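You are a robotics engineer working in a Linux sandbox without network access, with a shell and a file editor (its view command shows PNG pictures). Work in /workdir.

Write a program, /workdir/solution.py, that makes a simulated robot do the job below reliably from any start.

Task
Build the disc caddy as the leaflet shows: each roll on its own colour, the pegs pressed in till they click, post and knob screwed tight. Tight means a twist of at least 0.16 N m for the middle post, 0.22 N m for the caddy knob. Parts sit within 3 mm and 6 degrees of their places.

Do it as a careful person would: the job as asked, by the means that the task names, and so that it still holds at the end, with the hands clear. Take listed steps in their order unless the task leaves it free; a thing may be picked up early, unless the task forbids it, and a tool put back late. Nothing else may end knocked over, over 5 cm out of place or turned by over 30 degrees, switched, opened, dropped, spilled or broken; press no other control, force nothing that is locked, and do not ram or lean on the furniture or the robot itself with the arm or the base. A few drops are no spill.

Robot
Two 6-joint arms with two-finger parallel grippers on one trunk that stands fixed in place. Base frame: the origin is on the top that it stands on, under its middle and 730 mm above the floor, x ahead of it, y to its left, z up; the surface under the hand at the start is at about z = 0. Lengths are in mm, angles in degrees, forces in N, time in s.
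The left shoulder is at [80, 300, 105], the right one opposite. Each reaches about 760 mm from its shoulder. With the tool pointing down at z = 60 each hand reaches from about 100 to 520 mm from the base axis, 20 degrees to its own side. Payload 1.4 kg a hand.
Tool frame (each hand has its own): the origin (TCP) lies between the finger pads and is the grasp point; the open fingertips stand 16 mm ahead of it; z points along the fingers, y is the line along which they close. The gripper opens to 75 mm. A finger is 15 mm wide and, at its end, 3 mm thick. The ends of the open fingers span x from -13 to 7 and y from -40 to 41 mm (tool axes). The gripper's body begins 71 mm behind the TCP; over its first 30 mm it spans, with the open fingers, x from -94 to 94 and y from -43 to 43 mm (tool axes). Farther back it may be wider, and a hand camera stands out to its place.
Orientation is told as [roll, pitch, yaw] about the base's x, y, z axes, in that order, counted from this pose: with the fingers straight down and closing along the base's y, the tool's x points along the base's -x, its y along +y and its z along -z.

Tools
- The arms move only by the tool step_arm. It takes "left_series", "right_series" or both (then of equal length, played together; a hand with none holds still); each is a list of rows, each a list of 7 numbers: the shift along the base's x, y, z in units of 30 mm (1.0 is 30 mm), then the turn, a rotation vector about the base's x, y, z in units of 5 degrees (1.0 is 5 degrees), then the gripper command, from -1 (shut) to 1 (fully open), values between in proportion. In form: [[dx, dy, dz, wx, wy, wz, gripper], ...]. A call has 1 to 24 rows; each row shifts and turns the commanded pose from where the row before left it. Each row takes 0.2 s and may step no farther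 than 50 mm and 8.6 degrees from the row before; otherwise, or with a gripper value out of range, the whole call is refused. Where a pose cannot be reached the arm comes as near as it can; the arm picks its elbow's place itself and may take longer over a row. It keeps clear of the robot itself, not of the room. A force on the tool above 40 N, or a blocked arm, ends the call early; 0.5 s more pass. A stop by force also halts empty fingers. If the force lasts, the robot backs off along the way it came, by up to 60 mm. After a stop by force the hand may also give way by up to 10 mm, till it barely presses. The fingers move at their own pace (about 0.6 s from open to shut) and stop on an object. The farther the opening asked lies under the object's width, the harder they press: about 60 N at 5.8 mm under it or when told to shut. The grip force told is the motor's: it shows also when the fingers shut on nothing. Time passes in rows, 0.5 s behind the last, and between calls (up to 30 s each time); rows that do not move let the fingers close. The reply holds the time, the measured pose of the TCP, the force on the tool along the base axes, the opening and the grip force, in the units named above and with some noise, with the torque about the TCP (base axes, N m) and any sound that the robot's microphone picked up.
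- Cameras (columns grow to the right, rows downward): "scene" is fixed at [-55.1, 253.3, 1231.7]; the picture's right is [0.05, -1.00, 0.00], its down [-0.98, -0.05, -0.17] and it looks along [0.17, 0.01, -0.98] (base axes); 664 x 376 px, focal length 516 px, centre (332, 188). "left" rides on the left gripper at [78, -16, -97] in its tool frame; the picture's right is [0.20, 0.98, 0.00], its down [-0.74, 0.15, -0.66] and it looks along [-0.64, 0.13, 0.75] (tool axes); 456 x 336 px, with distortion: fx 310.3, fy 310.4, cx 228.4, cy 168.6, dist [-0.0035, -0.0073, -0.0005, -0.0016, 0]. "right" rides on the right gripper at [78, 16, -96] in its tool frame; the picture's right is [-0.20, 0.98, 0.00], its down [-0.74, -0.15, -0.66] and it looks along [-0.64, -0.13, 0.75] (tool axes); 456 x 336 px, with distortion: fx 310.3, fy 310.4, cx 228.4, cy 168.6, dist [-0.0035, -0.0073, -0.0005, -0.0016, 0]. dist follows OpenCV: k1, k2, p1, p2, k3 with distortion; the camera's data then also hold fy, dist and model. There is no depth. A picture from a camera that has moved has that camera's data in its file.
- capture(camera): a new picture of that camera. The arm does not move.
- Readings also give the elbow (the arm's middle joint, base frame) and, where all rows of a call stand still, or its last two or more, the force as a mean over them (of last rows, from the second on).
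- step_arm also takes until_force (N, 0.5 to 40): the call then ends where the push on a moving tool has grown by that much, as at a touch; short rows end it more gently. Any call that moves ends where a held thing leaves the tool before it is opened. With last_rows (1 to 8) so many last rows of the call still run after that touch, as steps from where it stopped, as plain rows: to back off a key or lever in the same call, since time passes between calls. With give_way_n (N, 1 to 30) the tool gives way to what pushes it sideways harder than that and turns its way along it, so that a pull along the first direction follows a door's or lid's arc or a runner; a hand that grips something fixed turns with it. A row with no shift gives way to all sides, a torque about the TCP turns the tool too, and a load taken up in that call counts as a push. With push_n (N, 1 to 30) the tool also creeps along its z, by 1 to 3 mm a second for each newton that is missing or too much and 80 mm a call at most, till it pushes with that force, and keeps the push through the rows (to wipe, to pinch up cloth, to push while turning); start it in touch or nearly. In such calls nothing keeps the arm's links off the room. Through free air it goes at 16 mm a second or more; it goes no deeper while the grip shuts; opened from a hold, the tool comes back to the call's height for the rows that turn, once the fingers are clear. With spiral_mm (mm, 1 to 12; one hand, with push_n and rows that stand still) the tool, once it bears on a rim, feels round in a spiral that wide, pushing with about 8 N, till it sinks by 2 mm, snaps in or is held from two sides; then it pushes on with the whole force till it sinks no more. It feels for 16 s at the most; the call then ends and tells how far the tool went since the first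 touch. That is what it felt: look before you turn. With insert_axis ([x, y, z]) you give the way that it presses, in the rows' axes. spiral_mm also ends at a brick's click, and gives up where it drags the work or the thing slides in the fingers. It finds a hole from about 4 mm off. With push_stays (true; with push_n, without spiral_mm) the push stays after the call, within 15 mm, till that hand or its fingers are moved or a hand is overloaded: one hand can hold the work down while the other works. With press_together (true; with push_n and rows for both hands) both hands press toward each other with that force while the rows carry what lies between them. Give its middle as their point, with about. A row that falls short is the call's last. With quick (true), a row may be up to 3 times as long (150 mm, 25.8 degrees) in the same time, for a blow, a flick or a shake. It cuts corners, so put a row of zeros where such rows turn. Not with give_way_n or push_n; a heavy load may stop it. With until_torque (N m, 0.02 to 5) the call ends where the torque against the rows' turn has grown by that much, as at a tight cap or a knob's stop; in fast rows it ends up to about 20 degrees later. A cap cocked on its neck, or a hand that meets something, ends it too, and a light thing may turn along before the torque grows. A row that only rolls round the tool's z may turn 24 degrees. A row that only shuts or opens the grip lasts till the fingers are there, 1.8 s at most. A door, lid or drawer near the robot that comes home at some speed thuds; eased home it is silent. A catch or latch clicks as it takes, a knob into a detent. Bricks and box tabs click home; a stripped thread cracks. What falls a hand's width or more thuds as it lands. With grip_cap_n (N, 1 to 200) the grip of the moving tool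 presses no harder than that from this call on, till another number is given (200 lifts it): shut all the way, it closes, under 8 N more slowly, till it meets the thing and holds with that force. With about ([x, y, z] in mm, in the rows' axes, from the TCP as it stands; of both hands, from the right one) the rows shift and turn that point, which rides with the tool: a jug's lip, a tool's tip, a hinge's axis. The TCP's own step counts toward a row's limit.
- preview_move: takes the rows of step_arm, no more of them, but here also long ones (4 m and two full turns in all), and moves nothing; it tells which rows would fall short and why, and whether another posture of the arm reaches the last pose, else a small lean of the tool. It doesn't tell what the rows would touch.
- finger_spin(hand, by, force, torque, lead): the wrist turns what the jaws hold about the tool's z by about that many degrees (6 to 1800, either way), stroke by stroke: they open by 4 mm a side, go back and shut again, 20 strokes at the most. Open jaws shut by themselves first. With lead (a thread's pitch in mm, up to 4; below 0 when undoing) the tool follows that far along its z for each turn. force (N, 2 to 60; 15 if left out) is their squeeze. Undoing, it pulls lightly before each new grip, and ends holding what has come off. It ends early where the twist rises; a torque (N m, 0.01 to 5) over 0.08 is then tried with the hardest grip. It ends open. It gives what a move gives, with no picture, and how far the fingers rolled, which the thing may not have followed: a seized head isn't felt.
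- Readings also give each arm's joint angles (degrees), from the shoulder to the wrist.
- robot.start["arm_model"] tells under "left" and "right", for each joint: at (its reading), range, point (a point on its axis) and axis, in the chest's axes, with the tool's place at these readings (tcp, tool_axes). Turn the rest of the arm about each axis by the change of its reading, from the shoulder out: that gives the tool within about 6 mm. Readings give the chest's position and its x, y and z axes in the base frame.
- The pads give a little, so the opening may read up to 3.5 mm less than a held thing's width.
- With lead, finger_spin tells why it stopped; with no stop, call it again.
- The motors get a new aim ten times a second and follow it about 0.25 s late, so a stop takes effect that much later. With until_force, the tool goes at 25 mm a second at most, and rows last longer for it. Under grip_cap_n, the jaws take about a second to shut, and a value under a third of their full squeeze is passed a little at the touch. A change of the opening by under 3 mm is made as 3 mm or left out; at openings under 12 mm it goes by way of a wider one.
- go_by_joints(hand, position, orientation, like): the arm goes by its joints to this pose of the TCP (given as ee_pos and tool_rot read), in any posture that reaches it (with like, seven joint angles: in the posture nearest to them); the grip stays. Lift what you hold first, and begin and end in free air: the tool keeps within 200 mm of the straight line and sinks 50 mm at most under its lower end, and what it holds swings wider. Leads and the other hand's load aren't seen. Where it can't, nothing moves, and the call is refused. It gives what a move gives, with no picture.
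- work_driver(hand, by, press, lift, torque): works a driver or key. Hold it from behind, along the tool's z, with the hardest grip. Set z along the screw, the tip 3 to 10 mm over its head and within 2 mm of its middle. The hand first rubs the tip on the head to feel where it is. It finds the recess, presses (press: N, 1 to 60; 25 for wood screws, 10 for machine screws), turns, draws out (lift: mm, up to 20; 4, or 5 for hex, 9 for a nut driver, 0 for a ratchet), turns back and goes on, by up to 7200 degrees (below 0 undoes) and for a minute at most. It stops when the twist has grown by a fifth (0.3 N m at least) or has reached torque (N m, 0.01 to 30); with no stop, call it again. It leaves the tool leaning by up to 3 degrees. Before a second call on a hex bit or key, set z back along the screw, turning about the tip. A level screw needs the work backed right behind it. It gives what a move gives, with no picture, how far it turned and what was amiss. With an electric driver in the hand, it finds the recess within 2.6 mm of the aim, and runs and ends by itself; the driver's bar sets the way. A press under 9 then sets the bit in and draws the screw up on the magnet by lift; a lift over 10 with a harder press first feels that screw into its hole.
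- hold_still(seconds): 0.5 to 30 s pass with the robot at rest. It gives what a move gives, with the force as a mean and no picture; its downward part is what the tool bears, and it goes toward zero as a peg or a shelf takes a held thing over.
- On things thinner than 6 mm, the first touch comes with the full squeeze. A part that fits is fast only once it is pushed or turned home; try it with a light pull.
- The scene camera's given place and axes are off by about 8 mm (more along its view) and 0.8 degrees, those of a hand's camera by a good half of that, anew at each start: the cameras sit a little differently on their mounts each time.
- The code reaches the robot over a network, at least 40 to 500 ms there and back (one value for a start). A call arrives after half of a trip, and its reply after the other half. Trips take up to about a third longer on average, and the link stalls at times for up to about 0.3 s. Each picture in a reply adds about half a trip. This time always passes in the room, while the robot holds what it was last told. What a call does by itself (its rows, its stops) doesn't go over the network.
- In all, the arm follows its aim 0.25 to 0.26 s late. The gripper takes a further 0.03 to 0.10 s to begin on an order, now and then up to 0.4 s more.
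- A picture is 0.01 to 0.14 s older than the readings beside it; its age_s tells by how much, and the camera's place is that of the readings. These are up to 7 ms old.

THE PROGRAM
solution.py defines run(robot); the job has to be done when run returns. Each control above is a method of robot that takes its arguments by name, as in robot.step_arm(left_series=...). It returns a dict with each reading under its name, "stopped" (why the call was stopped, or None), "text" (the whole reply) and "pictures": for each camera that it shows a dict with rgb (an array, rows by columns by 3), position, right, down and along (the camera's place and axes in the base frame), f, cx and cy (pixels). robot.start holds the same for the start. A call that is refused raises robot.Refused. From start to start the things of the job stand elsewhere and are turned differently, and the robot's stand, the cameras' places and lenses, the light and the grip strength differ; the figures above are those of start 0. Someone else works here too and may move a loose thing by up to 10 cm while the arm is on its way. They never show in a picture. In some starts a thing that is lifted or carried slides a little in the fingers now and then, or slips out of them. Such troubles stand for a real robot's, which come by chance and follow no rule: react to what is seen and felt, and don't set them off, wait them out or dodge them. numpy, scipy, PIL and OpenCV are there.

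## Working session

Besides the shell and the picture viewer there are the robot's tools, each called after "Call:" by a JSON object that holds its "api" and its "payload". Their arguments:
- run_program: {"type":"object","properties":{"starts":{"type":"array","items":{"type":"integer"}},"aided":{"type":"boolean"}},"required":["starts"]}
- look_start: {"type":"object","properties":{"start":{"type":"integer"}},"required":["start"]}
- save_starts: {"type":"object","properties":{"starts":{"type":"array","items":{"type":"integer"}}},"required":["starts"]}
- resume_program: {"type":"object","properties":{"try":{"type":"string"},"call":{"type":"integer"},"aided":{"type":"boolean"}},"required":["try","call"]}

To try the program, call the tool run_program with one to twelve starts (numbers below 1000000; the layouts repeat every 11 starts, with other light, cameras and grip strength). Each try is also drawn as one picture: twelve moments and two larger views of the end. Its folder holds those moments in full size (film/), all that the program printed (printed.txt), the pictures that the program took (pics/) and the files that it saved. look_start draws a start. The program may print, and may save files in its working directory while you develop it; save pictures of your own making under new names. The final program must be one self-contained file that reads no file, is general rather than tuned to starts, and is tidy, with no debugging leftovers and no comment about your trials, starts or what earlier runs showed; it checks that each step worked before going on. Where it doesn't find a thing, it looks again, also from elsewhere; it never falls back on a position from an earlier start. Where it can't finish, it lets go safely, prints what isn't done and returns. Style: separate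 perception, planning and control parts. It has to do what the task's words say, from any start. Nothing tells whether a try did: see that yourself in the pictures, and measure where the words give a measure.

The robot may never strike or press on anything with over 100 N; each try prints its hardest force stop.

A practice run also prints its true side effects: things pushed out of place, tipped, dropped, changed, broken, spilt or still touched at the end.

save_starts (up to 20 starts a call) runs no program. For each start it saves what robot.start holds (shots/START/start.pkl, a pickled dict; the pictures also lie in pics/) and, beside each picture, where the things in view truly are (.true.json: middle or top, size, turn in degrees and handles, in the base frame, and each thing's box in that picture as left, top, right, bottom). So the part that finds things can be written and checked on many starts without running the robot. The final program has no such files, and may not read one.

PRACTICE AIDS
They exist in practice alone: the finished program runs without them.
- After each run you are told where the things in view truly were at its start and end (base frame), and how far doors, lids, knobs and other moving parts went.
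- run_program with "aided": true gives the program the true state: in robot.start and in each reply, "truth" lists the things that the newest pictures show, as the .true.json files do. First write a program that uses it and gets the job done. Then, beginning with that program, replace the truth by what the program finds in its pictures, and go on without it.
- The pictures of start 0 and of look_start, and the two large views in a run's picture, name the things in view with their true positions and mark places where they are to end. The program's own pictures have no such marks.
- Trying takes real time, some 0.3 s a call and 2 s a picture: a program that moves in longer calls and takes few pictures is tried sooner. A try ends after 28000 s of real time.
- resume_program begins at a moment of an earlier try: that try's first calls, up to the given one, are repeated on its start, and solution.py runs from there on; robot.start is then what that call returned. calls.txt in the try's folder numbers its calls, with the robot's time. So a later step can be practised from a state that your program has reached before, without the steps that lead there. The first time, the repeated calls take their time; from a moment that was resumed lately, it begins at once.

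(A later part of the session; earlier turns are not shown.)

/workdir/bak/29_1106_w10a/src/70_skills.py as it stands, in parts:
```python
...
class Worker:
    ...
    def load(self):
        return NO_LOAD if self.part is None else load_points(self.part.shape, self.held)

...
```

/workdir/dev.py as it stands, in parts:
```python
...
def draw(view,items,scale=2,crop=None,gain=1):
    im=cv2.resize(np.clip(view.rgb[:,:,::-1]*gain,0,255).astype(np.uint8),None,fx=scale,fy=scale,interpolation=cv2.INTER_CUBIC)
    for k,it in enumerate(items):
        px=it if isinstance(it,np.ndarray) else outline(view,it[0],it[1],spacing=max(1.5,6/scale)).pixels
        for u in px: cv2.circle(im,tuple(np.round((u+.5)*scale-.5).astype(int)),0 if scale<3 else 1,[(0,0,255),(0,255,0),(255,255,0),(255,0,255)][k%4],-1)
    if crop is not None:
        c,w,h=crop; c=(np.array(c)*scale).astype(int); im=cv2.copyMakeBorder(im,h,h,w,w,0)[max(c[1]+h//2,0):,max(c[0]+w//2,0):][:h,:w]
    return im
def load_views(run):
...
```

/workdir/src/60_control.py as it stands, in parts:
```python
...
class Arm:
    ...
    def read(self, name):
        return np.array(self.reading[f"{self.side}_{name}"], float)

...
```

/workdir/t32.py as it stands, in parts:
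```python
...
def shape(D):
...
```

Call:
{"api": "run_program", "payload": {"starts": [166,167,168,169,170,171,172,173,174,175,176,177]}}

```text
start 166: the program ran to its end; ended at 1458 s after 1016 calls; force stops 0; side effects: none; picture: runs/074_start166/film.png
truly, at the start (base frame, mm): caddy base middle [271.0, 271.0, 18.0], turned -95.0 degrees; disc roll middle [274.0, -3.0, 24.0], turned 86.0 degrees; disc roll middle [100.0, 146.0, 24.0], turned 88.0 degrees; disc roll middle [259.0, 116.0, 24.0], turned 91.0 degrees; disc roll middle [122.0, 42.0, 24.0], turned 100.0 degrees; disc roll middle [364.0, 59.0, 24.0], turned 64.0 degrees; caddy lid middle [434.0, 539.0, 13.0], turned 82.0 degrees; brass collar middle [376.0, -11.0, 8.0], turned 64.0 degrees; guide peg middle [171.0, 600.0, 48.0], turned 96.0 degrees; guide peg middle [175.0, 561.0, 48.0], turned 96.0 degrees; guide peg middle [179.0, 521.0, 48.0], turned 96.0 degrees; guide peg middle [219.0, 605.0, 48.0], turned 96.0 degrees; guide peg middle [223.0, 565.0, 48.0], turned 96.0 degrees; middle post middle [372.0, -87.0, 72.0], turned 75.0 degrees; caddy knob middle [248.0, -73.0, 19.0], turned 87.0 degrees; blossom disc middle [381.0, -288.0, 35.0], turned -90.0 degrees
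truly, at the end (base frame, mm): caddy base middle [271.0, 271.0, 18.0], turned -95.0 degrees; disc roll middle [213.0, 276.0, 46.0], turned 8.0 degrees; disc roll middle [247.0, 217.0, 46.0], turned 104.0 degrees; disc roll middle [313.0, 233.0, 46.0], turned 135.0 degrees; disc roll middle [319.0, 300.0, 46.0], turned -126.0 degrees; disc roll middle [257.0, 328.0, 46.0], turned 165.0 degrees; caddy lid middle [270.0, 271.0, 127.0], turned 43.0 degrees; brass collar middle [270.0, 271.0, 148.0], turned 103.0 degrees; guide peg middle [228.0, 349.0, 64.0], turned 47.0 degrees; guide peg middle [184.0, 255.0, 64.0], turned -19.0 degrees; guide peg middle [260.0, 184.0, 65.0], turned 10.0 degrees; guide peg middle [350.0, 234.0, 64.0], turned 45.0 degrees; guide peg middle [356.0, 294.0, 64.0], turned 106.0 degrees; guide peg middle [275.0, 359.0, 64.0], turned 48.0 degrees; guide peg middle [188.0, 303.0, 64.0], turned -19.0 degrees; guide peg middle [215.0, 203.0, 64.0], turned 57.0 degrees
Trouble: stopped on the way: stopped in row 5 (left hand): the held thing left the tool; the commanded pose is now the measured one
Trouble: stopped on the way: stopped in row 4 (left hand): the held thing left the tool; the commanded pose is now the measured one
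The caddy is built.

start 167: the program ran to its end; ended at 1220 s after 831 calls; force stops 0; side effects: none; picture: runs/074_start167/film.png
truly, at the start (base frame, mm): caddy base middle [322.0, 357.0, 18.0], turned -95.0 degrees; disc roll middle [296.0, 115.0, 24.0], turned 97.0 degrees; disc roll middle [134.0, 224.0, 24.0], turned 99.0 degrees; disc roll middle [214.0, 187.0, 24.0], turned 93.0 degrees; disc roll middle [107.0, 121.0, 24.0], turned 54.0 degrees; disc roll middle [320.0, 184.0, 24.0], turned 91.0 degrees; caddy lid middle [427.0, 602.0, 13.0], turned 86.0 degrees; brass collar middle [354.0, 70.0, 8.0], turned 82.0 degrees; guide peg middle [164.0, 708.0, 48.0], turned 75.0 degrees; guide peg middle [154.0, 670.0, 48.0], turned 75.0 degrees; guide peg middle [144.0, 631.0, 48.0], turned 75.0 degrees; guide peg middle [133.0, 593.0, 48.0], turned 75.0 degrees; guide peg middle [123.0, 554.0, 48.0], turned 75.0 degrees; guide peg middle [211.0, 696.0, 48.0], turned 75.0 degrees; guide peg middle [200.0, 657.0, 48.0], turned 75.0 degrees; guide peg middle [190.0, 619.0, 48.0], turned 75.0 degrees
truly, at the end (base frame, mm): caddy base middle [322.0, 357.0, 18.0], turned -95.0 degrees; disc roll middle [265.0, 361.0, 46.0], turned -90.0 degrees; disc roll middle [300.0, 304.0, 46.0], turned -24.0 degrees; disc roll middle [366.0, 319.0, 46.0], turned 161.0 degrees; disc roll middle [372.0, 386.0, 46.0], turned 130.0 degrees; disc roll middle [309.0, 413.0, 46.0], turned 138.0 degrees; caddy lid middle [322.0, 358.0, 127.0], turned 58.0 degrees; brass collar middle [322.0, 358.0, 148.0], turned 128.0 degrees; guide peg middle [407.0, 380.0, 64.0], turned 109.0 degrees; guide peg middle [370.0, 283.0, 65.0], turned -8.0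 degrees; guide peg middle [267.0, 288.0, 64.0], turned -2.0 degrees; guide peg middle [240.0, 389.0, 64.0], turned 24.0 degrees; guide peg middle [327.0, 445.0, 64.0], turned 1.0 degrees; guide peg middle [402.0, 319.0, 64.0], turned 92.0 degrees; guide peg middle [311.0, 269.0, 64.0], turned -3.0 degrees; guide peg middle [235.0, 341.0, 64.0], turned 59.0 degrees
The caddy is built.

start 168: the program ran to its end; ended at 1374 s after 895 calls; force stops 0; side effects: none; picture: runs/074_start168/film.png
truly, at the start (base frame, mm): caddy base middle [297.0, 276.0, 18.0], turned -91.0 degrees; disc roll middle [321.0, 17.0, 24.0], turned 86.0 degrees; disc roll middle [115.0, 109.0, 24.0], turned 126.0 degrees; disc roll middle [290.0, 112.0, 24.0], turned 83.0 degrees; disc roll middle [209.0, 62.0, 24.0], turned 102.0 degrees; disc roll middle [372.0, 121.0, 24.0], turned 73.0 degrees; caddy lid middle [401.0, 532.0, 13.0], turned 95.0 degrees; brass collar middle [393.0, 35.0, 8.0], turned 101.0 degrees; guide peg middle [146.0, 588.0, 48.0], turned 95.0 degrees; guide peg middle [149.0, 548.0, 48.0], turned 95.0 degrees; guide peg middle [153.0, 508.0, 48.0], turned 95.0 degrees; guide peg middle [156.0, 468.0, 48.0], turned 95.0 degrees; guide peg middle [194.0, 592.0, 48.0], turned 95.0 degrees; guide peg middle [197.0, 552.0, 48.0], turned 95.0 degrees; guide peg middle [201.0, 512.0, 48.0], turned 95.0 degrees; middle post middle [353.0, -58.0, 72.0], turned 91.0 degrees
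truly, at the end (base frame, mm): caddy base middle [296.0, 276.0, 18.0], turned -92.0 degrees; disc roll middle [238.0, 278.0, 46.0], turned 7.0 degrees; disc roll middle [276.0, 222.0, 46.0], turned 132.0 degrees; disc roll middle [342.0, 240.0, 46.0], turned 132.0 degrees; disc roll middle [343.0, 308.0, 46.0], turned 164.0 degrees; disc roll middle [279.0, 331.0, 46.0], turned -143.0 degrees; caddy lid middle [296.0, 276.0, 127.0], turned 53.0 degrees; brass collar middle [296.0, 276.0, 148.0], turned 134.0 degrees; guide peg middle [349.0, 205.0, 64.0], turned 34.0 degrees; guide peg middle [245.0, 204.0, 64.0], turned -7.0 degrees; guide peg middle [212.0, 303.0, 64.0], turned -33.0 degrees; guide peg middle [296.0, 365.0, 64.0], turned 41.0 degrees; guide peg middle [353.0, 344.0, 64.0], turned 13.0 degrees; guide peg middle [380.0, 304.0, 64.0], turned 53.0 degrees; guide peg middle [379.0, 244.0, 64.0], turned 35.0 degrees; guide peg middle [291.0, 188.0, 64.0], turned 8.0 degrees
Trouble: the blue roll is not where it was
The caddy is built.

start 169: the program ran to its end; ended at 1349 s after 907 calls; force stops 0; side effects: none; picture: runs/074_start169/film.png
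truly, at the start (base frame, mm): caddy base middle [318.0, 265.0, 18.0], turned -88.0 degrees; disc roll middle [307.0, -5.0, 24.0], turned 89.0 degrees; disc roll middle [124.0, 135.0, 24.0], turned 84.0 degrees; disc roll middle [205.0, 107.0, 24.0], turned 104.0 degrees; disc roll middle [221.0, -4.0, 24.0], turned 100.0 degrees; disc roll middle [295.0, 74.0, 24.0], turned 96.0 degrees; caddy lid middle [432.0, 516.0, 13.0], turned 93.0 degrees; brass collar middle [397.0, 6.0, 8.0], turned 122.0 degrees; guide peg middle [171.0, 592.0, 48.0], turned 66.0 degrees; guide peg middle [155.0, 556.0, 48.0], turned 66.0 degrees; guide peg middle [138.0, 519.0, 48.0], turned 66.0 degrees; guide peg middle [122.0, 483.0, 48.0], turned 66.0 degrees; guide peg middle [105.0, 447.0, 48.0], turned 66.0 degrees; guide peg middle [215.0, 573.0, 48.0], turned 66.0 degrees; guide peg middle [199.0, 536.0, 48.0], turned 66.0 degrees; guide peg middle [182.0, 500.0, 48.0], turned 66.0 degrees
truly, at the end (base frame, mm): caddy base middle [318.0, 265.0, 18.0], turned -88.0 degrees; disc roll middle [259.0, 263.0, 46.0], turned 10.0 degrees; disc roll middle [302.0, 209.0, 46.0], turned 121.0 degrees; disc roll middle [366.0, 232.0, 46.0], turned 83.0 degrees; disc roll middle [363.0, 300.0, 46.0], turned 160.0 degrees; disc roll middle [297.0, 320.0, 46.0], turned -147.0 degrees; caddy lid middle [318.0, 264.0, 127.0], turned 56.0 degrees; brass collar middle [318.0, 265.0, 148.0], turned 144.0 degrees; guide peg middle [399.0, 298.0, 65.0], turned 24.0 degrees; guide peg middle [311.0, 353.0, 64.0], turned 5.0 degrees; guide peg middle [232.0, 286.0, 64.0], turned -70.0 degrees; guide peg middle [271.0, 190.0, 64.0], turned -41.0 degrees; guide peg middle [375.0, 197.0, 64.0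], turned -69.0 degrees; guide peg middle [266.0, 336.0, 64.0], turned -2.0 degrees; guide peg middle [234.0, 238.0, 64.0], turned -20.0 degrees; guide peg middle [318.0, 177.0, 64.0], turned -23.0 degrees
The caddy is built.

start 170: the program ran to its end; ended at 1621 s after 958 calls; force stops 0; side effects: none; picture: runs/074_start170/film.png
truly, at the start (base frame, mm): caddy base middle [298.0, 257.0, 18.0], turned -81.0 degrees; disc roll middle [337.0, -38.0, 24.0], turned 119.0 degrees; disc roll middle [122.0, 160.0, 24.0], turned 117.0 degrees; disc roll middle [252.0, 74.0, 24.0], turned 88.0 degrees; disc roll middle [156.0, 62.0, 24.0], turned 56.0 degrees; disc roll middle [370.0, 69.0, 24.0], turned 111.0 degrees; caddy lid middle [414.0, 531.0, 13.0], turned 82.0 degrees; brass collar middle [436.0, 86.0, 8.0], turned 100.0 degrees; guide peg middle [184.0, 581.0, 48.0], turned 58.0 degrees; guide peg middle [163.0, 548.0, 48.0], turned 58.0 degrees; guide peg middle [141.0, 514.0, 48.0], turned 58.0 degrees; guide peg middle [120.0, 480.0, 48.0], turned 58.0 degrees; guide peg middle [98.0, 447.0, 48.0], turned 58.0 degrees; guide peg middle [225.0, 556.0, 48.0], turned 58.0 degrees; guide peg middle [203.0, 522.0, 48.0], turned 58.0 degrees; guide peg middle [182.0, 488.0, 48.0], turned 58.0 degrees
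truly, at the end (base frame, mm): caddy base middle [298.0, 257.0, 18.0], turned -81.0 degrees; disc roll middle [239.0, 249.0, 46.0], turned 40.0 degrees; disc roll middle [290.0, 200.0, 46.0], turned 159.0 degrees; disc roll middle [349.0, 231.0, 46.0], turned 148.0 degrees; disc roll middle [339.0, 297.0, 46.0], turned 127.0 degrees; disc roll middle [272.0, 309.0, 46.0], turned -136.0 degrees; caddy lid middle [299.0, 257.0, 127.0], turned 40.0 degrees; brass collar middle [298.0, 256.0, 148.0], turned 102.0 degrees; guide peg middle [375.0, 300.0, 65.0], turned 7.0 degrees; guide peg middle [281.0, 343.0, 64.0], turned 2.0 degrees; guide peg middle [210.0, 268.0, 64.0], turned -62.0 degrees; guide peg middle [261.0, 177.0, 64.0], turned -43.0 degrees; guide peg middle [362.0, 197.0, 65.0], turned -67.0 degrees; guide peg middle [238.0, 322.0, 64.0], turned 6.0 degrees; guide peg middle [218.0, 220.0, 65.0], turned -22.0 degrees; guide peg middle [308.0, 169.0, 64.0], turned -24.0 degrees
The caddy is built.

start 171: the program ran to its end; ended at 1600 s after 2920 calls; force stops 0; side effects: none; picture: runs/074_start171/film.png
truly, at the start (base frame, mm): caddy base middle [248.0, 312.0, 18.0], turned -97.0 degrees; disc roll middle [270.0, 44.0, 24.0], turned 84.0 degrees; disc roll middle [156.0, 136.0, 24.0], turned 78.0 degrees; disc roll middle [254.0, 148.0, 24.0], turned 94.0 degrees; disc roll middle [190.0, 52.0, 24.0], turned 84.0 degrees; disc roll middle [374.0, 140.0, 24.0], turned 101.0 degrees; caddy lid middle [385.0, 576.0, 13.0], turned 86.0 degrees; brass collar middle [352.0, 52.0, 8.0], turned 107.0 degrees; guide peg middle [95.0, 658.0, 48.0], turned 104.0 degrees; guide peg middle [105.0, 619.0, 48.0], turned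 104.0 degrees; guide peg middle [114.0, 581.0, 48.0], turned 104.0 degrees; guide peg middle [124.0, 542.0, 48.0], turned 104.0 degrees; guide peg middle [134.0, 503.0, 48.0], turned 104.0 degrees; guide peg middle [141.0, 670.0, 48.0], turned 104.0 degrees; guide peg middle [151.0, 631.0, 48.0], turned 104.0 degrees; guide peg middle [161.0, 592.0, 48.0], turned 104.0 degrees
truly, at the end (base frame, mm): caddy base middle [248.0, 312.0, 18.0], turned -97.0 degrees; disc roll middle [192.0, 318.0, 46.0], turned -98.0 degrees; disc roll middle [224.0, 259.0, 46.0], turned 64.0 degrees; disc roll middle [291.0, 271.0, 46.0], turned 130.0 degrees; disc roll middle [299.0, 339.0, 46.0], turned 141.0 degrees; disc roll middle [237.0, 368.0, 46.0], turned -171.0 degrees; caddy lid middle [385.0, 576.0, 13.0], turned 86.0 degrees; brass collar middle [352.0, 52.0, 8.0], turned 107.0 degrees; guide peg middle [294.0, 236.0, 64.0], turned -61.0 degrees; guide peg middle [190.0, 245.0, 64.0], turned 33.0 degrees; guide peg middle [167.0, 346.0, 64.0], turned 86.0 degrees; guide peg middle [125.0, 542.0, 48.0], turned 104.0 degrees; guide peg middle [134.0, 503.0, 48.0], turned 104.0 degrees; guide peg middle [334.0, 332.0, 64.0], turned 117.0 degrees; guide peg middle [327.0, 271.0, 65.0], turned 28.0 degrees; guide peg middle [234.0, 225.0, 65.0], turned 10.0 degrees
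Trouble: the peg did not click
Trouble: the peg cannot be brought to its place in this grip
Trouble: the arms do not see the base in the same place
Trouble: the arms do not see the base in the same place
Trouble: the arms do not see the base in the same place
Trouble: the arms do not see the base in the same place
Trouble: the views of the base do not agree
Trouble: the arms do not see the base in the same place
Stopped: too many attempts at one step
Not done: peg, peg, peg, peg, lid, collar, knob

start 172: the program ran to its end; ended at 1471 s after 919 calls; force stops 0; side effects: none; picture: runs/074_start172/film.png
truly, at the start (base frame, mm): caddy base middle [281.0, 265.0, 18.0], turned -92.0 degrees; disc roll middle [305.0, 21.0, 24.0], turned 81.0 degrees; disc roll middle [94.0, 136.0, 24.0], turned 126.0 degrees; disc roll middle [303.0, 98.0, 24.0], turned 82.0 degrees; disc roll middle [195.0, -8.0, 24.0], turned 98.0 degrees; disc roll middle [392.0, 84.0, 24.0], turned 108.0 degrees; caddy lid middle [406.0, 522.0, 13.0], turned 89.0 degrees; brass collar middle [399.0, 4.0, 8.0], turned 110.0 degrees; guide peg middle [208.0, 626.0, 48.0], turned 69.0 degrees; guide peg middle [194.0, 589.0, 48.0], turned 69.0 degrees; guide peg middle [180.0, 552.0, 48.0], turned 69.0 degrees; guide peg middle [165.0, 514.0, 48.0], turned 69.0 degrees; guide peg middle [151.0, 477.0, 48.0], turned 69.0 degrees; guide peg middle [253.0, 609.0, 48.0], turned 69.0 degrees; guide peg middle [239.0, 572.0, 48.0], turned 69.0 degrees; guide peg middle [224.0, 534.0, 48.0], turned 69.0 degrees
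truly, at the end (base frame, mm): caddy base middle [281.0, 265.0, 18.0], turned -92.0 degrees; disc roll middle [223.0, 266.0, 46.0], turned 3.0 degrees; disc roll middle [262.0, 210.0, 46.0], turned 174.0 degrees; disc roll middle [327.0, 230.0, 46.0], turned 127.0 degrees; disc roll middle [328.0, 297.0, 46.0], turned 166.0 degrees; disc roll middle [264.0, 321.0, 46.0], turned -152.0 degrees; caddy lid middle [281.0, 265.0, 127.0], turned 46.0 degrees; brass collar middle [281.0, 265.0, 148.0], turned 147.0 degrees; guide peg middle [365.0, 293.0, 64.0], turned 80.0 degrees; guide peg middle [281.0, 354.0, 64.0], turned 31.0 degrees; guide peg middle [197.0, 293.0, 64.0], turned -60.0 degrees; guide peg middle [229.0, 194.0, 65.0], turned 13.0 degrees; guide peg middle [333.0, 194.0, 64.0], turned -18.0 degrees; guide peg middle [235.0, 340.0, 65.0], turned -1.0 degrees; guide peg middle [195.0, 244.0, 64.0], turned -48.0 degrees; guide peg middle [275.0, 177.0, 64.0], turned -20.0 degrees
The caddy is built.

start 173: the program ran to its end; ended at 1334 s after 880 calls; force stops 0; side effects: none; picture: runs/074_start173/film.png
truly, at the start (base frame, mm): caddy base middle [283.0, 153.0, 18.0], turned -83.0 degrees; disc roll middle [295.0, -97.0, 24.0], turned 89.0 degrees; disc roll middle [106.0, 83.0, 24.0], turned 96.0 degrees; disc roll middle [264.0, -15.0, 24.0], turned 115.0 degrees; disc roll middle [159.0, -103.0, 24.0], turned 69.0 degrees; disc roll middle [368.0, -12.0, 24.0], turned 88.0 degrees; caddy lid middle [419.0, 441.0, 13.0], turned 86.0 degrees; brass collar middle [385.0, -79.0, 8.0], turned 109.0 degrees; guide peg middle [146.0, 507.0, 48.0], turned 112.0 degrees; guide peg middle [161.0, 470.0, 48.0], turned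 112.0 degrees; guide peg middle [207.0, 359.0, 48.0], turned 112.0 degrees; guide peg middle [190.0, 525.0, 48.0], turned 112.0 degrees; guide peg middle [205.0, 488.0, 48.0], turned 112.0 degrees; guide peg middle [251.0, 377.0, 48.0], turned 112.0 degrees; middle post middle [316.0, -195.0, 72.0], turned 84.0 degrees; caddy knob middle [261.0, -208.0, 19.0], turned 105.0 degrees
truly, at the end (base frame, mm): caddy base middle [283.0, 153.0, 18.0], turned -83.0 degrees; disc roll middle [224.0, 146.0, 46.0], turned 16.0 degrees; disc roll middle [271.0, 97.0, 46.0], turned 111.0 degrees; disc roll middle [334.0, 125.0, 46.0], turned -176.0 degrees; disc roll middle [324.0, 193.0, 46.0], turned 148.0 degrees; disc roll middle [258.0, 206.0, 46.0], turned -152.0 degrees; caddy lid middle [282.0, 154.0, 127.0], turned 32.0 degrees; brass collar middle [283.0, 154.0, 148.0], turned 116.0 degrees; guide peg middle [328.0, 229.0, 64.0], turned 72.0 degrees; guide peg middle [224.0, 220.0, 64.0], turned 50.0 degrees; guide peg middle [201.0, 119.0, 64.0], turned 1.0 degrees; guide peg middle [291.0, 66.0, 64.0], turned -10.0 degrees; guide peg middle [369.0, 134.0, 64.0], turned 11.0 degrees; guide peg middle [361.0, 194.0, 64.0], turned 114.0 degrees; guide peg middle [268.0, 241.0, 64.0], turned 39.0 degrees; guide peg middle [195.0, 167.0, 64.0], turned 3.0 degrees
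The caddy is built.

start 174: the program ran to its end; ended at 1716 s after 1128 calls; force stops 0; side effects: none; picture: runs/074_start174/film.png
truly, at the start (base frame, mm): caddy base middle [260.0, 47.0, 18.0], turned -88.0 degrees; disc roll middle [294.0, -179.0, 24.0], turned 75.0 degrees; disc roll middle [154.0, -114.0, 24.0], turned 102.0 degrees; disc roll middle [291.0, -107.0, 24.0], turned 88.0 degrees; disc roll middle [168.0, -195.0, 24.0], turned 83.0 degrees; disc roll middle [396.0, -104.0, 24.0], turned 94.0 degrees; caddy lid middle [482.0, 301.0, 13.0], turned 99.0 degrees; brass collar middle [375.0, -166.0, 8.0], turned 85.0 degrees; guide peg middle [200.0, 376.0, 48.0], turned 74.0 degrees; guide peg middle [189.0, 338.0, 48.0], turned 74.0 degrees; guide peg middle [177.0, 299.0, 48.0], turned 74.0 degrees; guide peg middle [166.0, 261.0, 48.0], turned 74.0 degrees; guide peg middle [155.0, 222.0, 48.0], turned 74.0 degrees; guide peg middle [246.0, 362.0, 48.0], turned 74.0 degrees; guide peg middle [235.0, 324.0, 48.0], turned 74.0 degrees; guide peg middle [223.0, 286.0, 48.0], turned 74.0 degrees
truly, at the end (base frame, mm): caddy base middle [260.0, 47.0, 18.0], turned -89.0 degrees; disc roll middle [204.0, 46.0, 46.0], turned 148.0 degrees; disc roll middle [245.0, -8.0, 46.0], turned 50.0 degrees; disc roll middle [308.0, 15.0, 46.0], turned 74.0 degrees; disc roll middle [307.0, 82.0, 46.0], turned 150.0 degrees; disc roll middle [242.0, 102.0, 46.0], turned 41.0 degrees; caddy lid middle [260.0, 47.0, 127.0], turned 48.0 degrees; brass collar middle [261.0, 47.0, 148.0], turned 61.0 degrees; guide peg middle [343.0, 79.0, 64.0], turned -44.0 degrees; guide peg middle [317.0, -21.0, 64.0], turned 14.0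 degrees; guide peg middle [213.0, -27.0, 64.0], turned -37.0 degrees; guide peg middle [175.0, 69.0, 64.0], turned -37.0 degrees; guide peg middle [255.0, 135.0, 64.0], turned 118.0 degrees; guide peg middle [344.0, 19.0, 64.0], turned -100.0 degrees; guide peg middle [260.0, -41.0, 65.0], turned -20.0 degrees; guide peg middle [176.0, 21.0, 64.0], turned -19.0 degrees
Trouble: the green roll is not where it was
The caddy is built.

start 175: the program ran to its end; ended at 1599 s after 916 calls; force stops 0; side effects: none; picture: runs/074_start175/film.png
truly, at the start (base frame, mm): caddy base middle [297.0, 262.0, 18.0], turned -93.0 degrees; disc roll middle [290.0, 10.0, 24.0], turned 77.0 degrees; disc roll middle [125.0, 133.0, 24.0], turned 101.0 degrees; disc roll middle [273.0, 84.0, 24.0], turned 86.0 degrees; disc roll middle [187.0, 2.0, 24.0], turned 50.0 degrees; disc roll middle [384.0, 95.0, 24.0], turned 72.0 degrees; caddy lid middle [433.0, 531.0, 13.0], turned 90.0 degrees; brass collar middle [352.0, -2.0, 8.0], turned 79.0 degrees; guide peg middle [121.0, 588.0, 48.0], turned 108.0 degrees; guide peg middle [133.0, 550.0, 48.0], turned 108.0 degrees; guide peg middle [146.0, 512.0, 48.0], turned 108.0 degrees; guide peg middle [158.0, 474.0, 48.0], turned 108.0 degrees; guide peg middle [167.0, 603.0, 48.0], turned 108.0 degrees; guide peg middle [179.0, 565.0, 48.0], turned 108.0 degrees; guide peg middle [191.0, 527.0, 48.0], turned 108.0 degrees; middle post middle [436.0, -24.0, 72.0], turned 111.0 degrees
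truly, at the end (base frame, mm): caddy base middle [297.0, 262.0, 18.0], turned -93.0 degrees; disc roll middle [238.0, 264.0, 46.0], turned -1.0 degrees; disc roll middle [275.0, 208.0, 46.0], turned 133.0 degrees; disc roll middle [342.0, 224.0, 46.0], turned 133.0 degrees; disc roll middle [344.0, 293.0, 46.0], turned 117.0 degrees; disc roll middle [281.0, 317.0, 46.0], turned 169.0 degrees; caddy lid middle [297.0, 262.0, 127.0], turned 51.0 degrees; brass collar middle [296.0, 262.0, 148.0], turned 115.0 degrees; guide peg middle [251.0, 338.0, 64.0], turned 43.0 degrees; guide peg middle [210.0, 242.0, 64.0], turned 10.0 degrees; guide peg middle [289.0, 174.0, 64.0], turned 15.0 degrees; guide peg middle [378.0, 227.0, 64.0], turned 58.0 degrees; guide peg middle [381.0, 288.0, 64.0], turned 76.0 degrees; guide peg middle [298.0, 350.0, 64.0], turned 53.0 degrees; guide peg middle [213.0, 291.0, 64.0], turned -17.0 degrees; guide peg middle [243.0, 192.0, 64.0], turned 60.0 degrees
The caddy is built.

start 176: the program ran to its end; ended at 1356 s after 919 calls; force stops 0; side effects: none; picture: runs/074_start176/film.png
truly, at the start (base frame, mm): caddy base middle [283.0, 427.0, 18.0], turned -92.0 degrees; disc roll middle [227.0, 147.0, 24.0], turned 96.0 degrees; disc roll middle [172.0, 244.0, 24.0], turned 96.0 degrees; disc roll middle [243.0, 248.0, 24.0], turned 85.0 degrees; disc roll middle [114.0, 126.0, 24.0], turned 86.0 degrees; disc roll middle [351.0, 251.0, 24.0], turned 100.0 degrees; caddy lid middle [321.0, 715.0, 13.0], turned 97.0 degrees; brass collar middle [365.0, 179.0, 8.0], turned 81.0 degrees; guide peg middle [72.0, 715.0, 48.0], turned 90.0 degrees; guide peg middle [72.0, 675.0, 48.0], turned 90.0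 degrees; guide peg middle [72.0, 635.0, 48.0], turned 90.0 degrees; guide peg middle [72.0, 595.0, 48.0], turned 90.0 degrees; guide peg middle [72.0, 555.0, 48.0], turned 90.0 degrees; guide peg middle [120.0, 715.0, 48.0], turned 90.0 degrees; guide peg middle [120.0, 675.0, 48.0], turned 90.0 degrees; guide peg middle [120.0, 635.0, 48.0], turned 90.0 degrees
truly, at the end (base frame, mm): caddy base middle [283.0, 427.0, 18.0], turned -92.0 degrees; disc roll middle [225.0, 428.0, 46.0], turned 127.0 degrees; disc roll middle [264.0, 372.0, 46.0], turned 103.0 degrees; disc roll middle [328.0, 390.0, 46.0], turned 104.0 degrees; disc roll middle [332.0, 458.0, 46.0], turned 160.0 degrees; disc roll middle [267.0, 482.0, 46.0], turned 176.0 degrees; caddy lid middle [282.0, 426.0, 127.0], turned 68.0 degrees; brass collar middle [282.0, 426.0, 148.0], turned 132.0 degrees; guide peg middle [334.0, 355.0, 64.0], turned -76.0 degrees; guide peg middle [231.0, 356.0, 64.0], turned 10.0 degrees; guide peg middle [199.0, 455.0, 64.0], turned 50.0 degrees; guide peg middle [283.0, 515.0, 64.0], turned 67.0 degrees; guide peg middle [340.0, 494.0, 64.0], turned 24.0 degrees; guide peg middle [367.0, 454.0, 64.0], turned -61.0 degrees; guide peg middle [365.0, 393.0, 64.0], turned 11.0 degrees; guide peg middle [276.0, 339.0, 64.0], turned 16.0 degrees
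The caddy is built.

start 177: the program ran to its end; ended at 1456 s after 967 calls; force stops 0; side effects: none; picture: runs/074_start177/film.png
truly, at the start (base frame, mm): caddy base middle [271.0, 271.0, 18.0], turned -95.0 degrees; disc roll middle [274.0, -3.0, 24.0], turned 86.0 degrees; disc roll middle [100.0, 146.0, 24.0], turned 88.0 degrees; disc roll middle [259.0, 116.0, 24.0], turned 91.0 degrees; disc roll middle [122.0, 42.0, 24.0], turned 100.0 degrees; disc roll middle [364.0, 59.0, 24.0], turned 64.0 degrees; caddy lid middle [434.0, 539.0, 13.0], turned 82.0 degrees; brass collar middle [376.0, -11.0, 8.0], turned 64.0 degrees; guide peg middle [171.0, 600.0, 48.0], turned 96.0 degrees; guide peg middle [175.0, 561.0, 48.0], turned 96.0 degrees; guide peg middle [179.0, 521.0, 48.0], turned 96.0 degrees; guide peg middle [183.0, 481.0, 48.0], turned 96.0 degrees; guide peg middle [187.0, 441.0, 48.0], turned 96.0 degrees; guide peg middle [219.0, 605.0, 48.0], turned 96.0 degrees; guide peg middle [223.0, 565.0, 48.0], turned 96.0 degrees; guide peg middle [227.0, 526.0, 48.0], turned 96.0 degrees
truly, at the end (base frame, mm): caddy base middle [270.0, 271.0, 18.0], turned -95.0 degrees; disc roll middle [212.0, 275.0, 46.0], turned 7.0 degrees; disc roll middle [248.0, 218.0, 46.0], turned 128.0 degrees; disc roll middle [314.0, 232.0, 46.0], turned 134.0 degrees; disc roll middle [320.0, 300.0, 46.0], turned 171.0 degrees; disc roll middle [256.0, 327.0, 46.0], turned 166.0 degrees; caddy lid middle [270.0, 271.0, 127.0], turned 42.0 degrees; brass collar middle [270.0, 271.0, 148.0], turned 103.0 degrees; guide peg middle [319.0, 197.0, 64.0], turned 64.0 degrees; guide peg middle [215.0, 203.0, 64.0], turned 39.0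 degrees; guide peg middle [188.0, 303.0, 64.0], turned -28.0 degrees; guide peg middle [275.0, 359.0, 65.0], turned 46.0 degrees; guide peg middle [331.0, 336.0, 64.0], turned 56.0 degrees; guide peg middle [356.0, 294.0, 64.0], turned 80.0 degrees; guide peg middle [350.0, 234.0, 64.0], turned 42.0 degrees; guide peg middle [259.0, 184.0, 64.0], turned 13.0 degrees
The caddy is built.
```

```bash
cd /workdir && grep -v -e preview_move -e settle -e "grip peg None" runs/074_start171/notes.txt | cut -c1-210 | awk '/CHECKPOINT 12/{f=1} f' | head -90
```

```text
[612 p93 t824] CHECKPOINT 12 call 612
[628 p93 t824] grip peg 16 35
[628 p93 t824] ===== peg
[644 p93 t824] grip peg 16 35
[648 p94 t837] rack [0.04 1.68 1.4  0.73 0.41 0.15] 0.89 298
[648 p94 t837] in rack [-0.07  0.08  0.01 -0.03  0.   -0.  ] 0.76 35
[651 p95 t841] rack [ 0.3  -2.06 -0.    0.36  0.62 -0.07] 0.88 349
[651 p95 t841] in rack [-0.14 -0.03 -0.01  0.03  0.05  0.  ] 0.71 50
[653 p96 t844] rack [-0.2  -0.18 -0.07  0.34  0.56  0.04] 0.87 422
[653 p96 t844] in rack [-0.16 -0.06 -0.02  0.04  0.08  0.  ] 0.96 85
[653 p96 t844] grasp miss 1.2741254547470955 [-0.12  0.16 -0.08]
[655 p96 t846] opening 10.5 53.6 held [16.45 -0.45 68.87]
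[657 p96 t847] bring peg 38 twist 45
[661 p97 t854] held peg [-0.8  -0.17 -0.27  0.04 -0.09 -0.  ] 0.91 50 [-1.01 -0.06  0.27  0.02  0.31 -0.  ] 0.93 51
[661 p97 t854] base [-0.02 -1.21 -0.02  0.17 -0.09 -0.36] 0.74 985
[663 p98 t857] held peg [-0.99 -0.16  0.06  0.07 -0.24 -0.  ] 0.95 52 [-1.12 -0.14  0.1   0.05 -0.43 -0.  ] 0.95 52
[663 p98 t857] base [ 0.5  -0.79  1.11  0.04 -0.57 -0.15] 0.69 1007
[664 p98 t858] aligned 0.9 [ 0.18  0.25 14.29]
[665 p98 t860] down 3 [-0.    1.13  5.39] [ 0.9 -3.9  5.6]
[667 p98 t862] press [-0.4  -0.7  -1.5  -0.07  0.08 -0.1 ] [-1.  -3.3  8.7] False
[668 p98 t863] press [-0.6 -0.6 -1.6 -0.  -0.  -0.1] [ 1.7 -1.   8.9] False
[668 p98 t863] pressed [-1.07  1.16  3.66] None
[670 p98 t865]   ! step_arm ["left hand out of reach, approached as far as the arm can: row 2 (row 2: the arm would meet the robot's body; short by 8.0 mm and 2.0 degrees)"]
[670 p98 t865] press [-0.5  -0.9  -0.5  -0.13  0.15  0.1 ] [-0.2  2.7  8.2] False
[671 p98 t866]   ! step_arm ["left hand out of reach, approached as far as the arm can: row 1 (row 1: the arm would meet the robot's body; short by 3.0 mm and 1.0 degrees)"]
[671 p98 t866] press [-0.5  -0.9  -0.5  -0.2   0.09  0.07] [-0.5  2.2  9. ] False
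[671 p98 t866] pressed [-1.29  0.64  3.56] None
[671 p98 t866] rim [-1.29  0.64  3.56]
[674 p99 t868] held peg [-0.94 -0.19  0.06  0.03 -0.17 -0.  ] 0.95 52 [-1.13 -0.12  0.46  0.02  0.02 -0.  ] 0.95 52
[674 p99 t868] base [-1.94  0.07 -0.35 -0.12 -0.02  0.17] 0.67 925
[679 p99 t873] aligned 0.6 [ 0.04 -0.43 13.9 ]
[680 p99 t874] down 3 [-0.01  0.49  5.86] [ 0.6 -2.   4.9]
[682 p99 t876] press [-0.2  -0.1  -1.3  -0.2   0.23  0.3 ] [-0.3 -0.6  7.4] False
[683 p99 t878] press [ 0.   -0.8  -1.8  -0.18  0.5   0.05] [0.6 0.  9.2] False
[683 p99 t878] pressed [-1.01  0.05  4.01] None
[685 p99 t880]   ! step_arm ["left hand out of reach, approached as far as the arm can: row 2 (row 2: the arm would meet the robot's body; short by 6.0 mm and 1.0 degrees)"]
[685 p99 t880] press [-0.4  -0.8  -1.   -0.41  0.17 -0.05] [ 1.7  1.5 11.3] False
[686 p99 t881]   ! step_arm ["left hand out of reach, approached as far as the arm can: row 2 (row 2: the arm would meet the robot's body; short by 3.0 mm and 1.0 degrees)"]
[686 p99 t881] press [-0.3  -0.5  -1.   -0.34  0.1   0.05] [ 0.8 -0.6  9.8] False
[687 p99 t882] press [-0.3  -0.5  -1.   -0.34  0.1   0.05] [ 0.2 -0.8 10.7] False
[688 p99 t883]   ! step_arm ["left hand out of reach, approached as far as the arm can: row 1 (row 1: the arm would meet the robot's body; short by 3.0 mm and 1.0 degrees)"]
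[688 p99 t883] press [-0.3  -0.5  -1.   -0.41  0.17  0.05] [ 0.  -1.   9.5] False
[689 p99 t884] press [-0.3  -0.5  -1.   -0.41  0.17  0.05] [ 1.  -0.8 10.1] False
[690 p99 t885] press [-0.3  -0.5  -1.1  -0.41  0.17  0.05] [ 0.8  0.1 10.5] False
[690 p99 t885] pressed [-0.8   0.09  3.41] None
[697 p99 t894]   ! step_arm ["left hand out of reach, approached as far as the arm can: row 2 (row 2: the arm would meet the robot's body; short by 12.0 mm and 3.0 degrees)"]
[697 p99 t894] press [ 0.   -0.5  -0.3  -0.07  0.08 -0.  ] [-0.5  1.2  7.5] False
[698 p99 t895] press [-0.1 -0.6 -0.3  0.  -0.  -0. ] [0.9 2.5 8.4] False
[699 p99 t896]   ! step_arm ["left hand out of reach, approached as far as the arm can: row 2 (row 2: the arm would meet the robot's body; short by 3.0 mm and 1.0 degrees)"]
[699 p99 t896] press [-0.1 -0.6 -0.3  0.  -0.  -0.1] [1.6 2.  8.6] False
[700 p99 t897]   ! step_arm ["left hand out of reach, approached as far as the arm can: row 1 (row 1: the arm would meet the robot's body; short by 3.0 mm and 1.0 degrees)"]
[700 p99 t897] press [-0.1 -0.6 -0.3  0.  -0.  -0.1] [1. 2. 9.] False
[701 p99 t898]   ! step_arm ["left hand out of reach, approached as far as the arm can: row 2 (row 2: the arm would meet the robot's body; short by 3.0 mm and 1.0 degrees)"]
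[701 p99 t898] press [-0.1 -0.6 -0.3  0.  -0.  -0.1] [0.4 0.6 9.9] False
[702 p99 t899] press [-0.1 -0.6 -0.3  0.  -0.  -0.1] [0.9 1.4 8.6] False
[702 p99 t899] pressed [-0.55 -0.47  4.16] None
[709 p99 t907]   ! step_arm ["left hand out of reach, approached as far as the arm can: row 2 (row 2: the arm would meet the robot's body; short by 10.0 mm and 2.0 degrees)"]
[709 p99 t907] press [-0.3  -0.4  -0.5  -0.13  0.15  0.1 ] [ 2.   1.5 10.5] False
[710 p99 t908]   ! step_arm ["left hand out of reach, approached as far as the arm can: row 2 (row 2: the arm would meet the robot's body; short by 3.0 mm and 1.0 degrees)"]
[710 p99 t908] press [-0.3  -0.4  -0.5  -0.2   0.09  0.17] [1.6 1.2 9.9] False
[711 p99 t909]   ! step_arm ["left hand out of reach, approached as far as the arm can: row 2 (row 2: the arm would meet the robot's body; short by 3.0 mm and 1.0 degrees)"]
[711 p99 t909] press [-0.3  -0.4  -0.5  -0.2   0.09  0.17] [0.  0.7 9.7] False
[712 p99 t910]   ! step_arm ["left hand out of reach, approached as far as the arm can: row 1 (row 1: the arm would meet the robot's body; short by 3.0 mm and 1.0 degrees)"]
[712 p99 t910] press [-0.3  -0.4  -0.5  -0.2   0.09  0.17] [1.3 0.6 9.5] False
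[713 p99 t911] press [-0.3  -0.4  -0.5  -0.2   0.09  0.17] [ 1.1 -0.3 10.7] False
[714 p99 t912]   ! step_arm ["left hand out of reach, approached as far as the arm can: row 2 (row 2: the arm would meet the robot's body; short by 3.0 mm and 1.0 degrees)"]
[714 p99 t912] press [-0.3  -0.4  -0.5  -0.2   0.09  0.17] [ 0.6  1.5 10.2] False
[714 p99 t912] pressed [-1.38 -0.58  4.05] None
[714 p99 t912] TROUBLE the peg did not click
[738 p100 t920] bring peg -3 twist -80
[738 p100 t920] TROUBLE the peg cannot be brought to its place in this grip
[745 p102 t935] held peg [-2.16 -0.33  0.64  0.14 -0.43 -0.  ] 0.96 53 [-2.99 -0.12  1.47  0.08 -0.52 -0.  ] 0.98 54
[748 p102 t939] down 3 [0.39 0.14 1.68] [ 0.7 -0.9  1.1]
[749 p102 t941] down -6 [ 0.33 -0.41 -1.63] [ 1.  -0.3  4.4]
[752 p103 t942] locate peg [ 0.82 -0.01 -0.14] 0.82 70 0.44
[830 p103 t942] grip peg 0 43
[908 p103 t942] grip peg 0 43
[986 p103 t942] grip peg 0 43
[1064 p103 t942] grip peg 0 43
[1142 p103 t942] grip peg 0 43
[1220 p103 t942] grip peg 0 43
[1298 p103 t942] grip peg 0 43
[1376 p103 t942] grip peg 0 43
[1454 p103 t942] grip peg 0 43
[1532 p103 t942] grip peg 0 43
[1610 p103 t942] grip peg 0 43
[1690 p103 t942] grip peg 0 43
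[1768 p103 t942] grip peg 0 43
[1846 p103 t942] grip peg 0 43
[1924 p103 t942] grip peg 0 43
```

```bash
cd /workdir && grep -v -e preview_move -e settle -e "grip peg" runs/074_start171/notes.txt | cut -c1-230 | awk '/752 p103/{f=1} f' | head -40; grep -e "grip peg" runs/074_start171/notes.txt | awk '{print $6,$7}' | uniq -c | head -40 | tr '\n' ';'; sed -n '/^\[612 /,/^\[657 /p' runs/074_start171/notes.txt | grep preview | cut -c1-330 | head -8; python3 - <<'E'
import pickle,numpy as np
s,L=pickle.load(open('/workdir/runs/074_start171/log.pkl','rb'))
for e in L:
    if e['kind']=='step_arm' and 664<=e['n']<=671:
        k=[x for x in e['args'] if x.endswith('series')][0]; r=e['r']; side=k.split('_')[0]
        print(e['n'],k,(np.array(e['args'][k]).sum(0)[:6]*[30,30,30,5,5,5]).round(1),r[side+'_ee_pos'],r[side+'_tool_rot'],r[side+'_joint angles'],r['stopped'])
E
```

```text
[752 p103 t942] locate peg [ 0.82 -0.01 -0.14] 0.82 70 0.44
[2801 p111 t1424] calibrated right 4 [17.17 -0.43  0.86  1.24  1.49 -2.53  0.06  0.05  0.38 -0.43 -0.06  0.27] [ 54.36 335.74   0.04] [ 2.37  1.53  1.38 68.95]
[2801 p111 t1424] TROUBLE the arms do not see the base in the same place
[2808 p114 t1439] base again [ 0.26 -0.68  0.33  0.12  0.07 -0.22] 0.7981186685962374 1103
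[2826 p122 t1460] calibrated right 4 [19.24  0.94  1.22  0.81  0.44 -2.28 -0.04 -0.1   1.49 -0.49 -0.18  0.08] [ 28.58 337.55  -0.03] [  2.1    1.25 107.36   3.09]
[2826 p122 t1460] TROUBLE the arms do not see the base in the same place
[2833 p125 t1475] base again [ 0.38 -0.21  0.66  0.04 -0.    0.09] 0.7846820809248555 1086
[2851 p133 t1496] calibrated right 6 [15.02  0.64  0.62  0.51  2.54 -3.18  0.03 -0.09  1.63 -0.71 -0.39  0.1 ] [ 78.03 337.45   0.09] [ 1.27  2.11  1.68  1.79 67.32 81.49]
[2851 p133 t1496] TROUBLE the arms do not see the base in the same place
[2858 p136 t1511] base again [ 0.13  0.39  0.64  0.24 -0.08  0.09] 0.818521284540702 1096
[2876 p144 t1533] calibrated right 5 [18.16 -0.02  2.28  0.14  3.1  -2.66 -0.   -0.14  1.21 -0.59 -0.35 -0.06] [ 46.02 335.81   0.11] [ 1.57  1.56  2.28 64.37 82.52]
[2876 p144 t1533] TROUBLE the arms do not see the base in the same place
[2884 p147 t1548] base again [-0.26 -0.26  0.41  0.07 -0.03 -0.2 ] 0.7855595667870036 1088
[2902 p155 t1570] calibrated right 4 [22.1  -1.21  6.41 -2.44  5.62 -1.64 -0.19 -0.03 -0.73 -0.41 -0.18  0.12] [ 13.26 330.73   0.07] [ 2.1   5.07 56.05 92.73]
[2902 p155 t1570] TROUBLE the views of the base do not agree
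[2919 p163 t1591] calibrated right 6 [17.57 -1.51  1.91  0.18  2.14 -2.51  0.14  0.01  0.85 -0.92 -0.27  0.03] [ 50.37 335.34   0.08] [ 7.45  2.83  3.36  3.68 62.6  80.38]
[2919 p163 t1591] TROUBLE the arms do not see the base in the same place
[2920 p163 t1600] real 2092.0102257728577 cpu 391.573770088
      2 0 37;      4 0 38;      2 0 39;      2 0 38;      2 0 36;      2 16 35;      1 None 0;      1 0 43;      1 None 0;      1 0 43;      1 None 0;      1 0 43;      1 None 0;      1 0 43;      1 None 0;      1 0 43;      1 None 0;      1 0 43;      1 None 0;      1 0 43;      1 None 0;      1 0 43;      1 None 0;      1 0 43;      1 None 0;      1 0 43;      1 None 0;      1 0 43;      1 None 0;      1 0 43;      1 None 0;      1 0 43;      1 None 0;      1 0 43;      1 None 0;      1 0 43;      1 None 0;      1 0 43;      1 None 0;      1 0 43;[613 p93 t824]   ! preview_move ['every row is in reach']
[614 p93 t824]   ! preview_move ['every row is in reach']
[615 p93 t824]   ! preview_move ["left hand would fall short: row 3 (row 3: the arm would meet the robot's body; short by 5.0 mm and 0.0 degrees; no clear posture reaches the last pose from here; it does with the tool turned by [-10.0, 11.0, 1.0] degrees about the base axes)"]
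[616 p93 t824]   ! preview_move ['every row is in reach']
[617 p93 t824]   ! preview_move ["left hand would fall short: row 3 (row 3: the arm would meet the robot's body; short by 12.0 mm and 0.0 degrees; no clear posture reaches the last pose from here; it does with the tool turned by [-10.0, 11.0, 1.0] degrees about the base axes)"]
[618 p93 t824]   ! preview_move ["left hand would fall short: row 3 (row 3: the arm would meet the robot's body; short by 10.0 mm and 0.0 degrees; no clear posture reaches the last pose from here; it does with the tool turned by [-9.0, 12.0, 1.0] degrees about the base axes)"]
[619 p93 t824]   ! preview_move ["left hand would fall short: row 3 (row 3: the arm would meet the robot's body; short by 14.0 mm and 0.0 degrees; no clear posture reaches the last pose from here; it does with the tool turned by [-11.0, 10.0, 1.0] degrees about the base axes)"]
[620 p93 t824]   ! preview_move ["left hand would fall short: row 3 (row 3: the arm would meet the robot's body; short by 15.0 mm and 0.0 degrees; no clear posture reaches the last pose from here; it does with the tool turned by [-2.0, 14.0, 5.0] degrees about the base axes)"]
664 left_series [-1.1  0.1 -1.9 -0.1 -0.2 -0.5] [158.6, 298.0, 109.3] [2.3, -15.9, 40.8] [5.1, -42.3, 0.0, 133.7, 79.0, 102.9, 45.1] None
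665 left_series [  0.5  -0.3 -11.5   0.1  -0.2   0.2] [157.8, 298.4, 100.4] [2.4, -16.2, 40.7] [5.5, -43.1, 0.0, 136.0, 77.5, 103.3, 45.5] None
666 left_series [-1.3  0.7  2.6  0.2  0.  -0.3] [157.7, 298.6, 100.3] [2.5, -16.0, 40.8] [5.3, -43.0, 0.0, 136.0, 77.5, 103.2, 45.3] None
667 left_series [-8.3 -1.2 -8.1 -0.4  2.7  0. ] [157.3, 297.9, 98.8] [2.5, -15.9, 40.7] [5.6, -43.0, 0.0, 136.4, 77.3, 103.2, 45.5] None
668 left_series [-4.7 -0.6 -4.3 -0.2  1.5  0. ] [157.1, 298.0, 98.7] [2.5, -16.0, 40.7] [5.6, -43.1, 0.0, 136.4, 77.3, 103.2, 45.6] None
669 left_series [12.3  1.4 10.7  0.6 -4.  -0. ] [157.6, 298.3, 99.1] [2.6, -16.3, 40.5] [5.9, -43.0, 0.0, 136.3, 77.3, 103.6, 45.7] None
670 left_series [-18.3  -2.6 -16.6  -0.9   5.8   0.1] [157.1, 297.4, 98.6] [2.6, -16.1, 40.6] [6.1, -43.1, 0.0, 136.4, 77.3, 103.4, 46.1] None
671 left_series [-5.1 -0.7 -4.  -0.2  1.5  0.1] [157.1, 297.4, 98.6] [2.5, -16.1, 40.6] [6.1, -43.1, 0.0, 136.4, 77.3, 103.4, 46.0] None
```

```bash
cd /workdir && grep -l "would meet" runs/0[567]*/notes.txt | while read f; do n=$(grep "step_arm" $f | grep -c "would meet"); [ $n -gt 0 ] && echo $f $n; done; python3 - <<'E'
exec(open('/workdir/dev.py').read())
s,L,V=load_views('074_start171')
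ims=[draw(V[k],[],2) for k in (97,98)]
cv2.imwrite('/tmp/v171.png',np.hstack(ims))
E
ls runs/074_start171/film
```

```text
runs/068_start142/notes.txt 1
runs/074_start171/notes.txt 14
00_0s.png
01_50s.png
02_113s.png
03_185s.png
04_260s.png
05_406s.png
06_560s.png
07_810s.png
08_947s.png
09_1163s.png
10_1357s.png
11_1600s.png
```

```bash
cd /workdir && python3 - <<'E'
import cv2,numpy as np
a=cv2.imread('/workdir/runs/074_start171/film/07_810s.png'); b=cv2.imread('/tmp/v171.png'); print(a.shape,b.shape)
a=cv2.resize(a,None,fx=672/a.shape[0],fy=672/a.shape[0])
cv2.imwrite('/tmp/v171b.png',cv2.resize(np.hstack([a,b[:,912:]]),None,fx=.8,fy=.8))
E
sed -n '/^\[612 /,/^\[657 /p' runs/074_start171/notes.txt | grep -c preview; grep "twist" runs/074_start171/notes.txt | cut -c1-60; grep -h "bring peg" runs/0[67]*_start{105,116,127,138,149,160}/notes.txt 2>/dev/null | awk '{printf "%s/%s ", $6,$8} NR%10==0{print ""}'
```

```text
(400, 640, 3) (672, 1824, 3)
33
[74 p23 t138] bring post 1 twist 60
[191 p30 t320] twists [0.21 0.28 0.33 0.34 0.26 0.26 0.31 0.
[206 p33 t340] bring blue roll 41 twist 40
[265 p39 t394] bring pink roll 31 twist 120
[303 p45 t444] bring yellow roll 43 twist 5
[336 p51 t484] bring green roll 37 twist -15
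[375 p57 t526] bring white roll 35 twist -60
[400 p63 t561] bring peg 37 twist 15
[430 p68 t603] bring peg 37 twist 0
[461 p73 t648] bring peg 37 twist 5
[527 p81 t720] bring peg 38 twist 30
[556 p86 t758] bring peg 37 twist 0
[590 p91 t796] bring peg 35 twist 40
[657 p96 t847] bring peg 38 twist 45
[738 p100 t920] bring peg -3 twist -80
37/10 36/0 37/5 37/30 38/0 35/40 34/-45 36/-25 37/0 37/-5 
36/10 38/0 39/5 38/30 37/0 36/40 34/-45 36/30 37/0 37/0 
36/15 36/0 38/5 38/30 37/0 36/40 35/-45 36/-25 37/0 37/-5 
37/15 37/0 38/5 38/30 38/0 36/40 36/55 36/-25 38/0 37/-5 
38/10 37/0 39/5 38/30 38/0 36/40 35/-45 37/-25 38/0 37/0 
```

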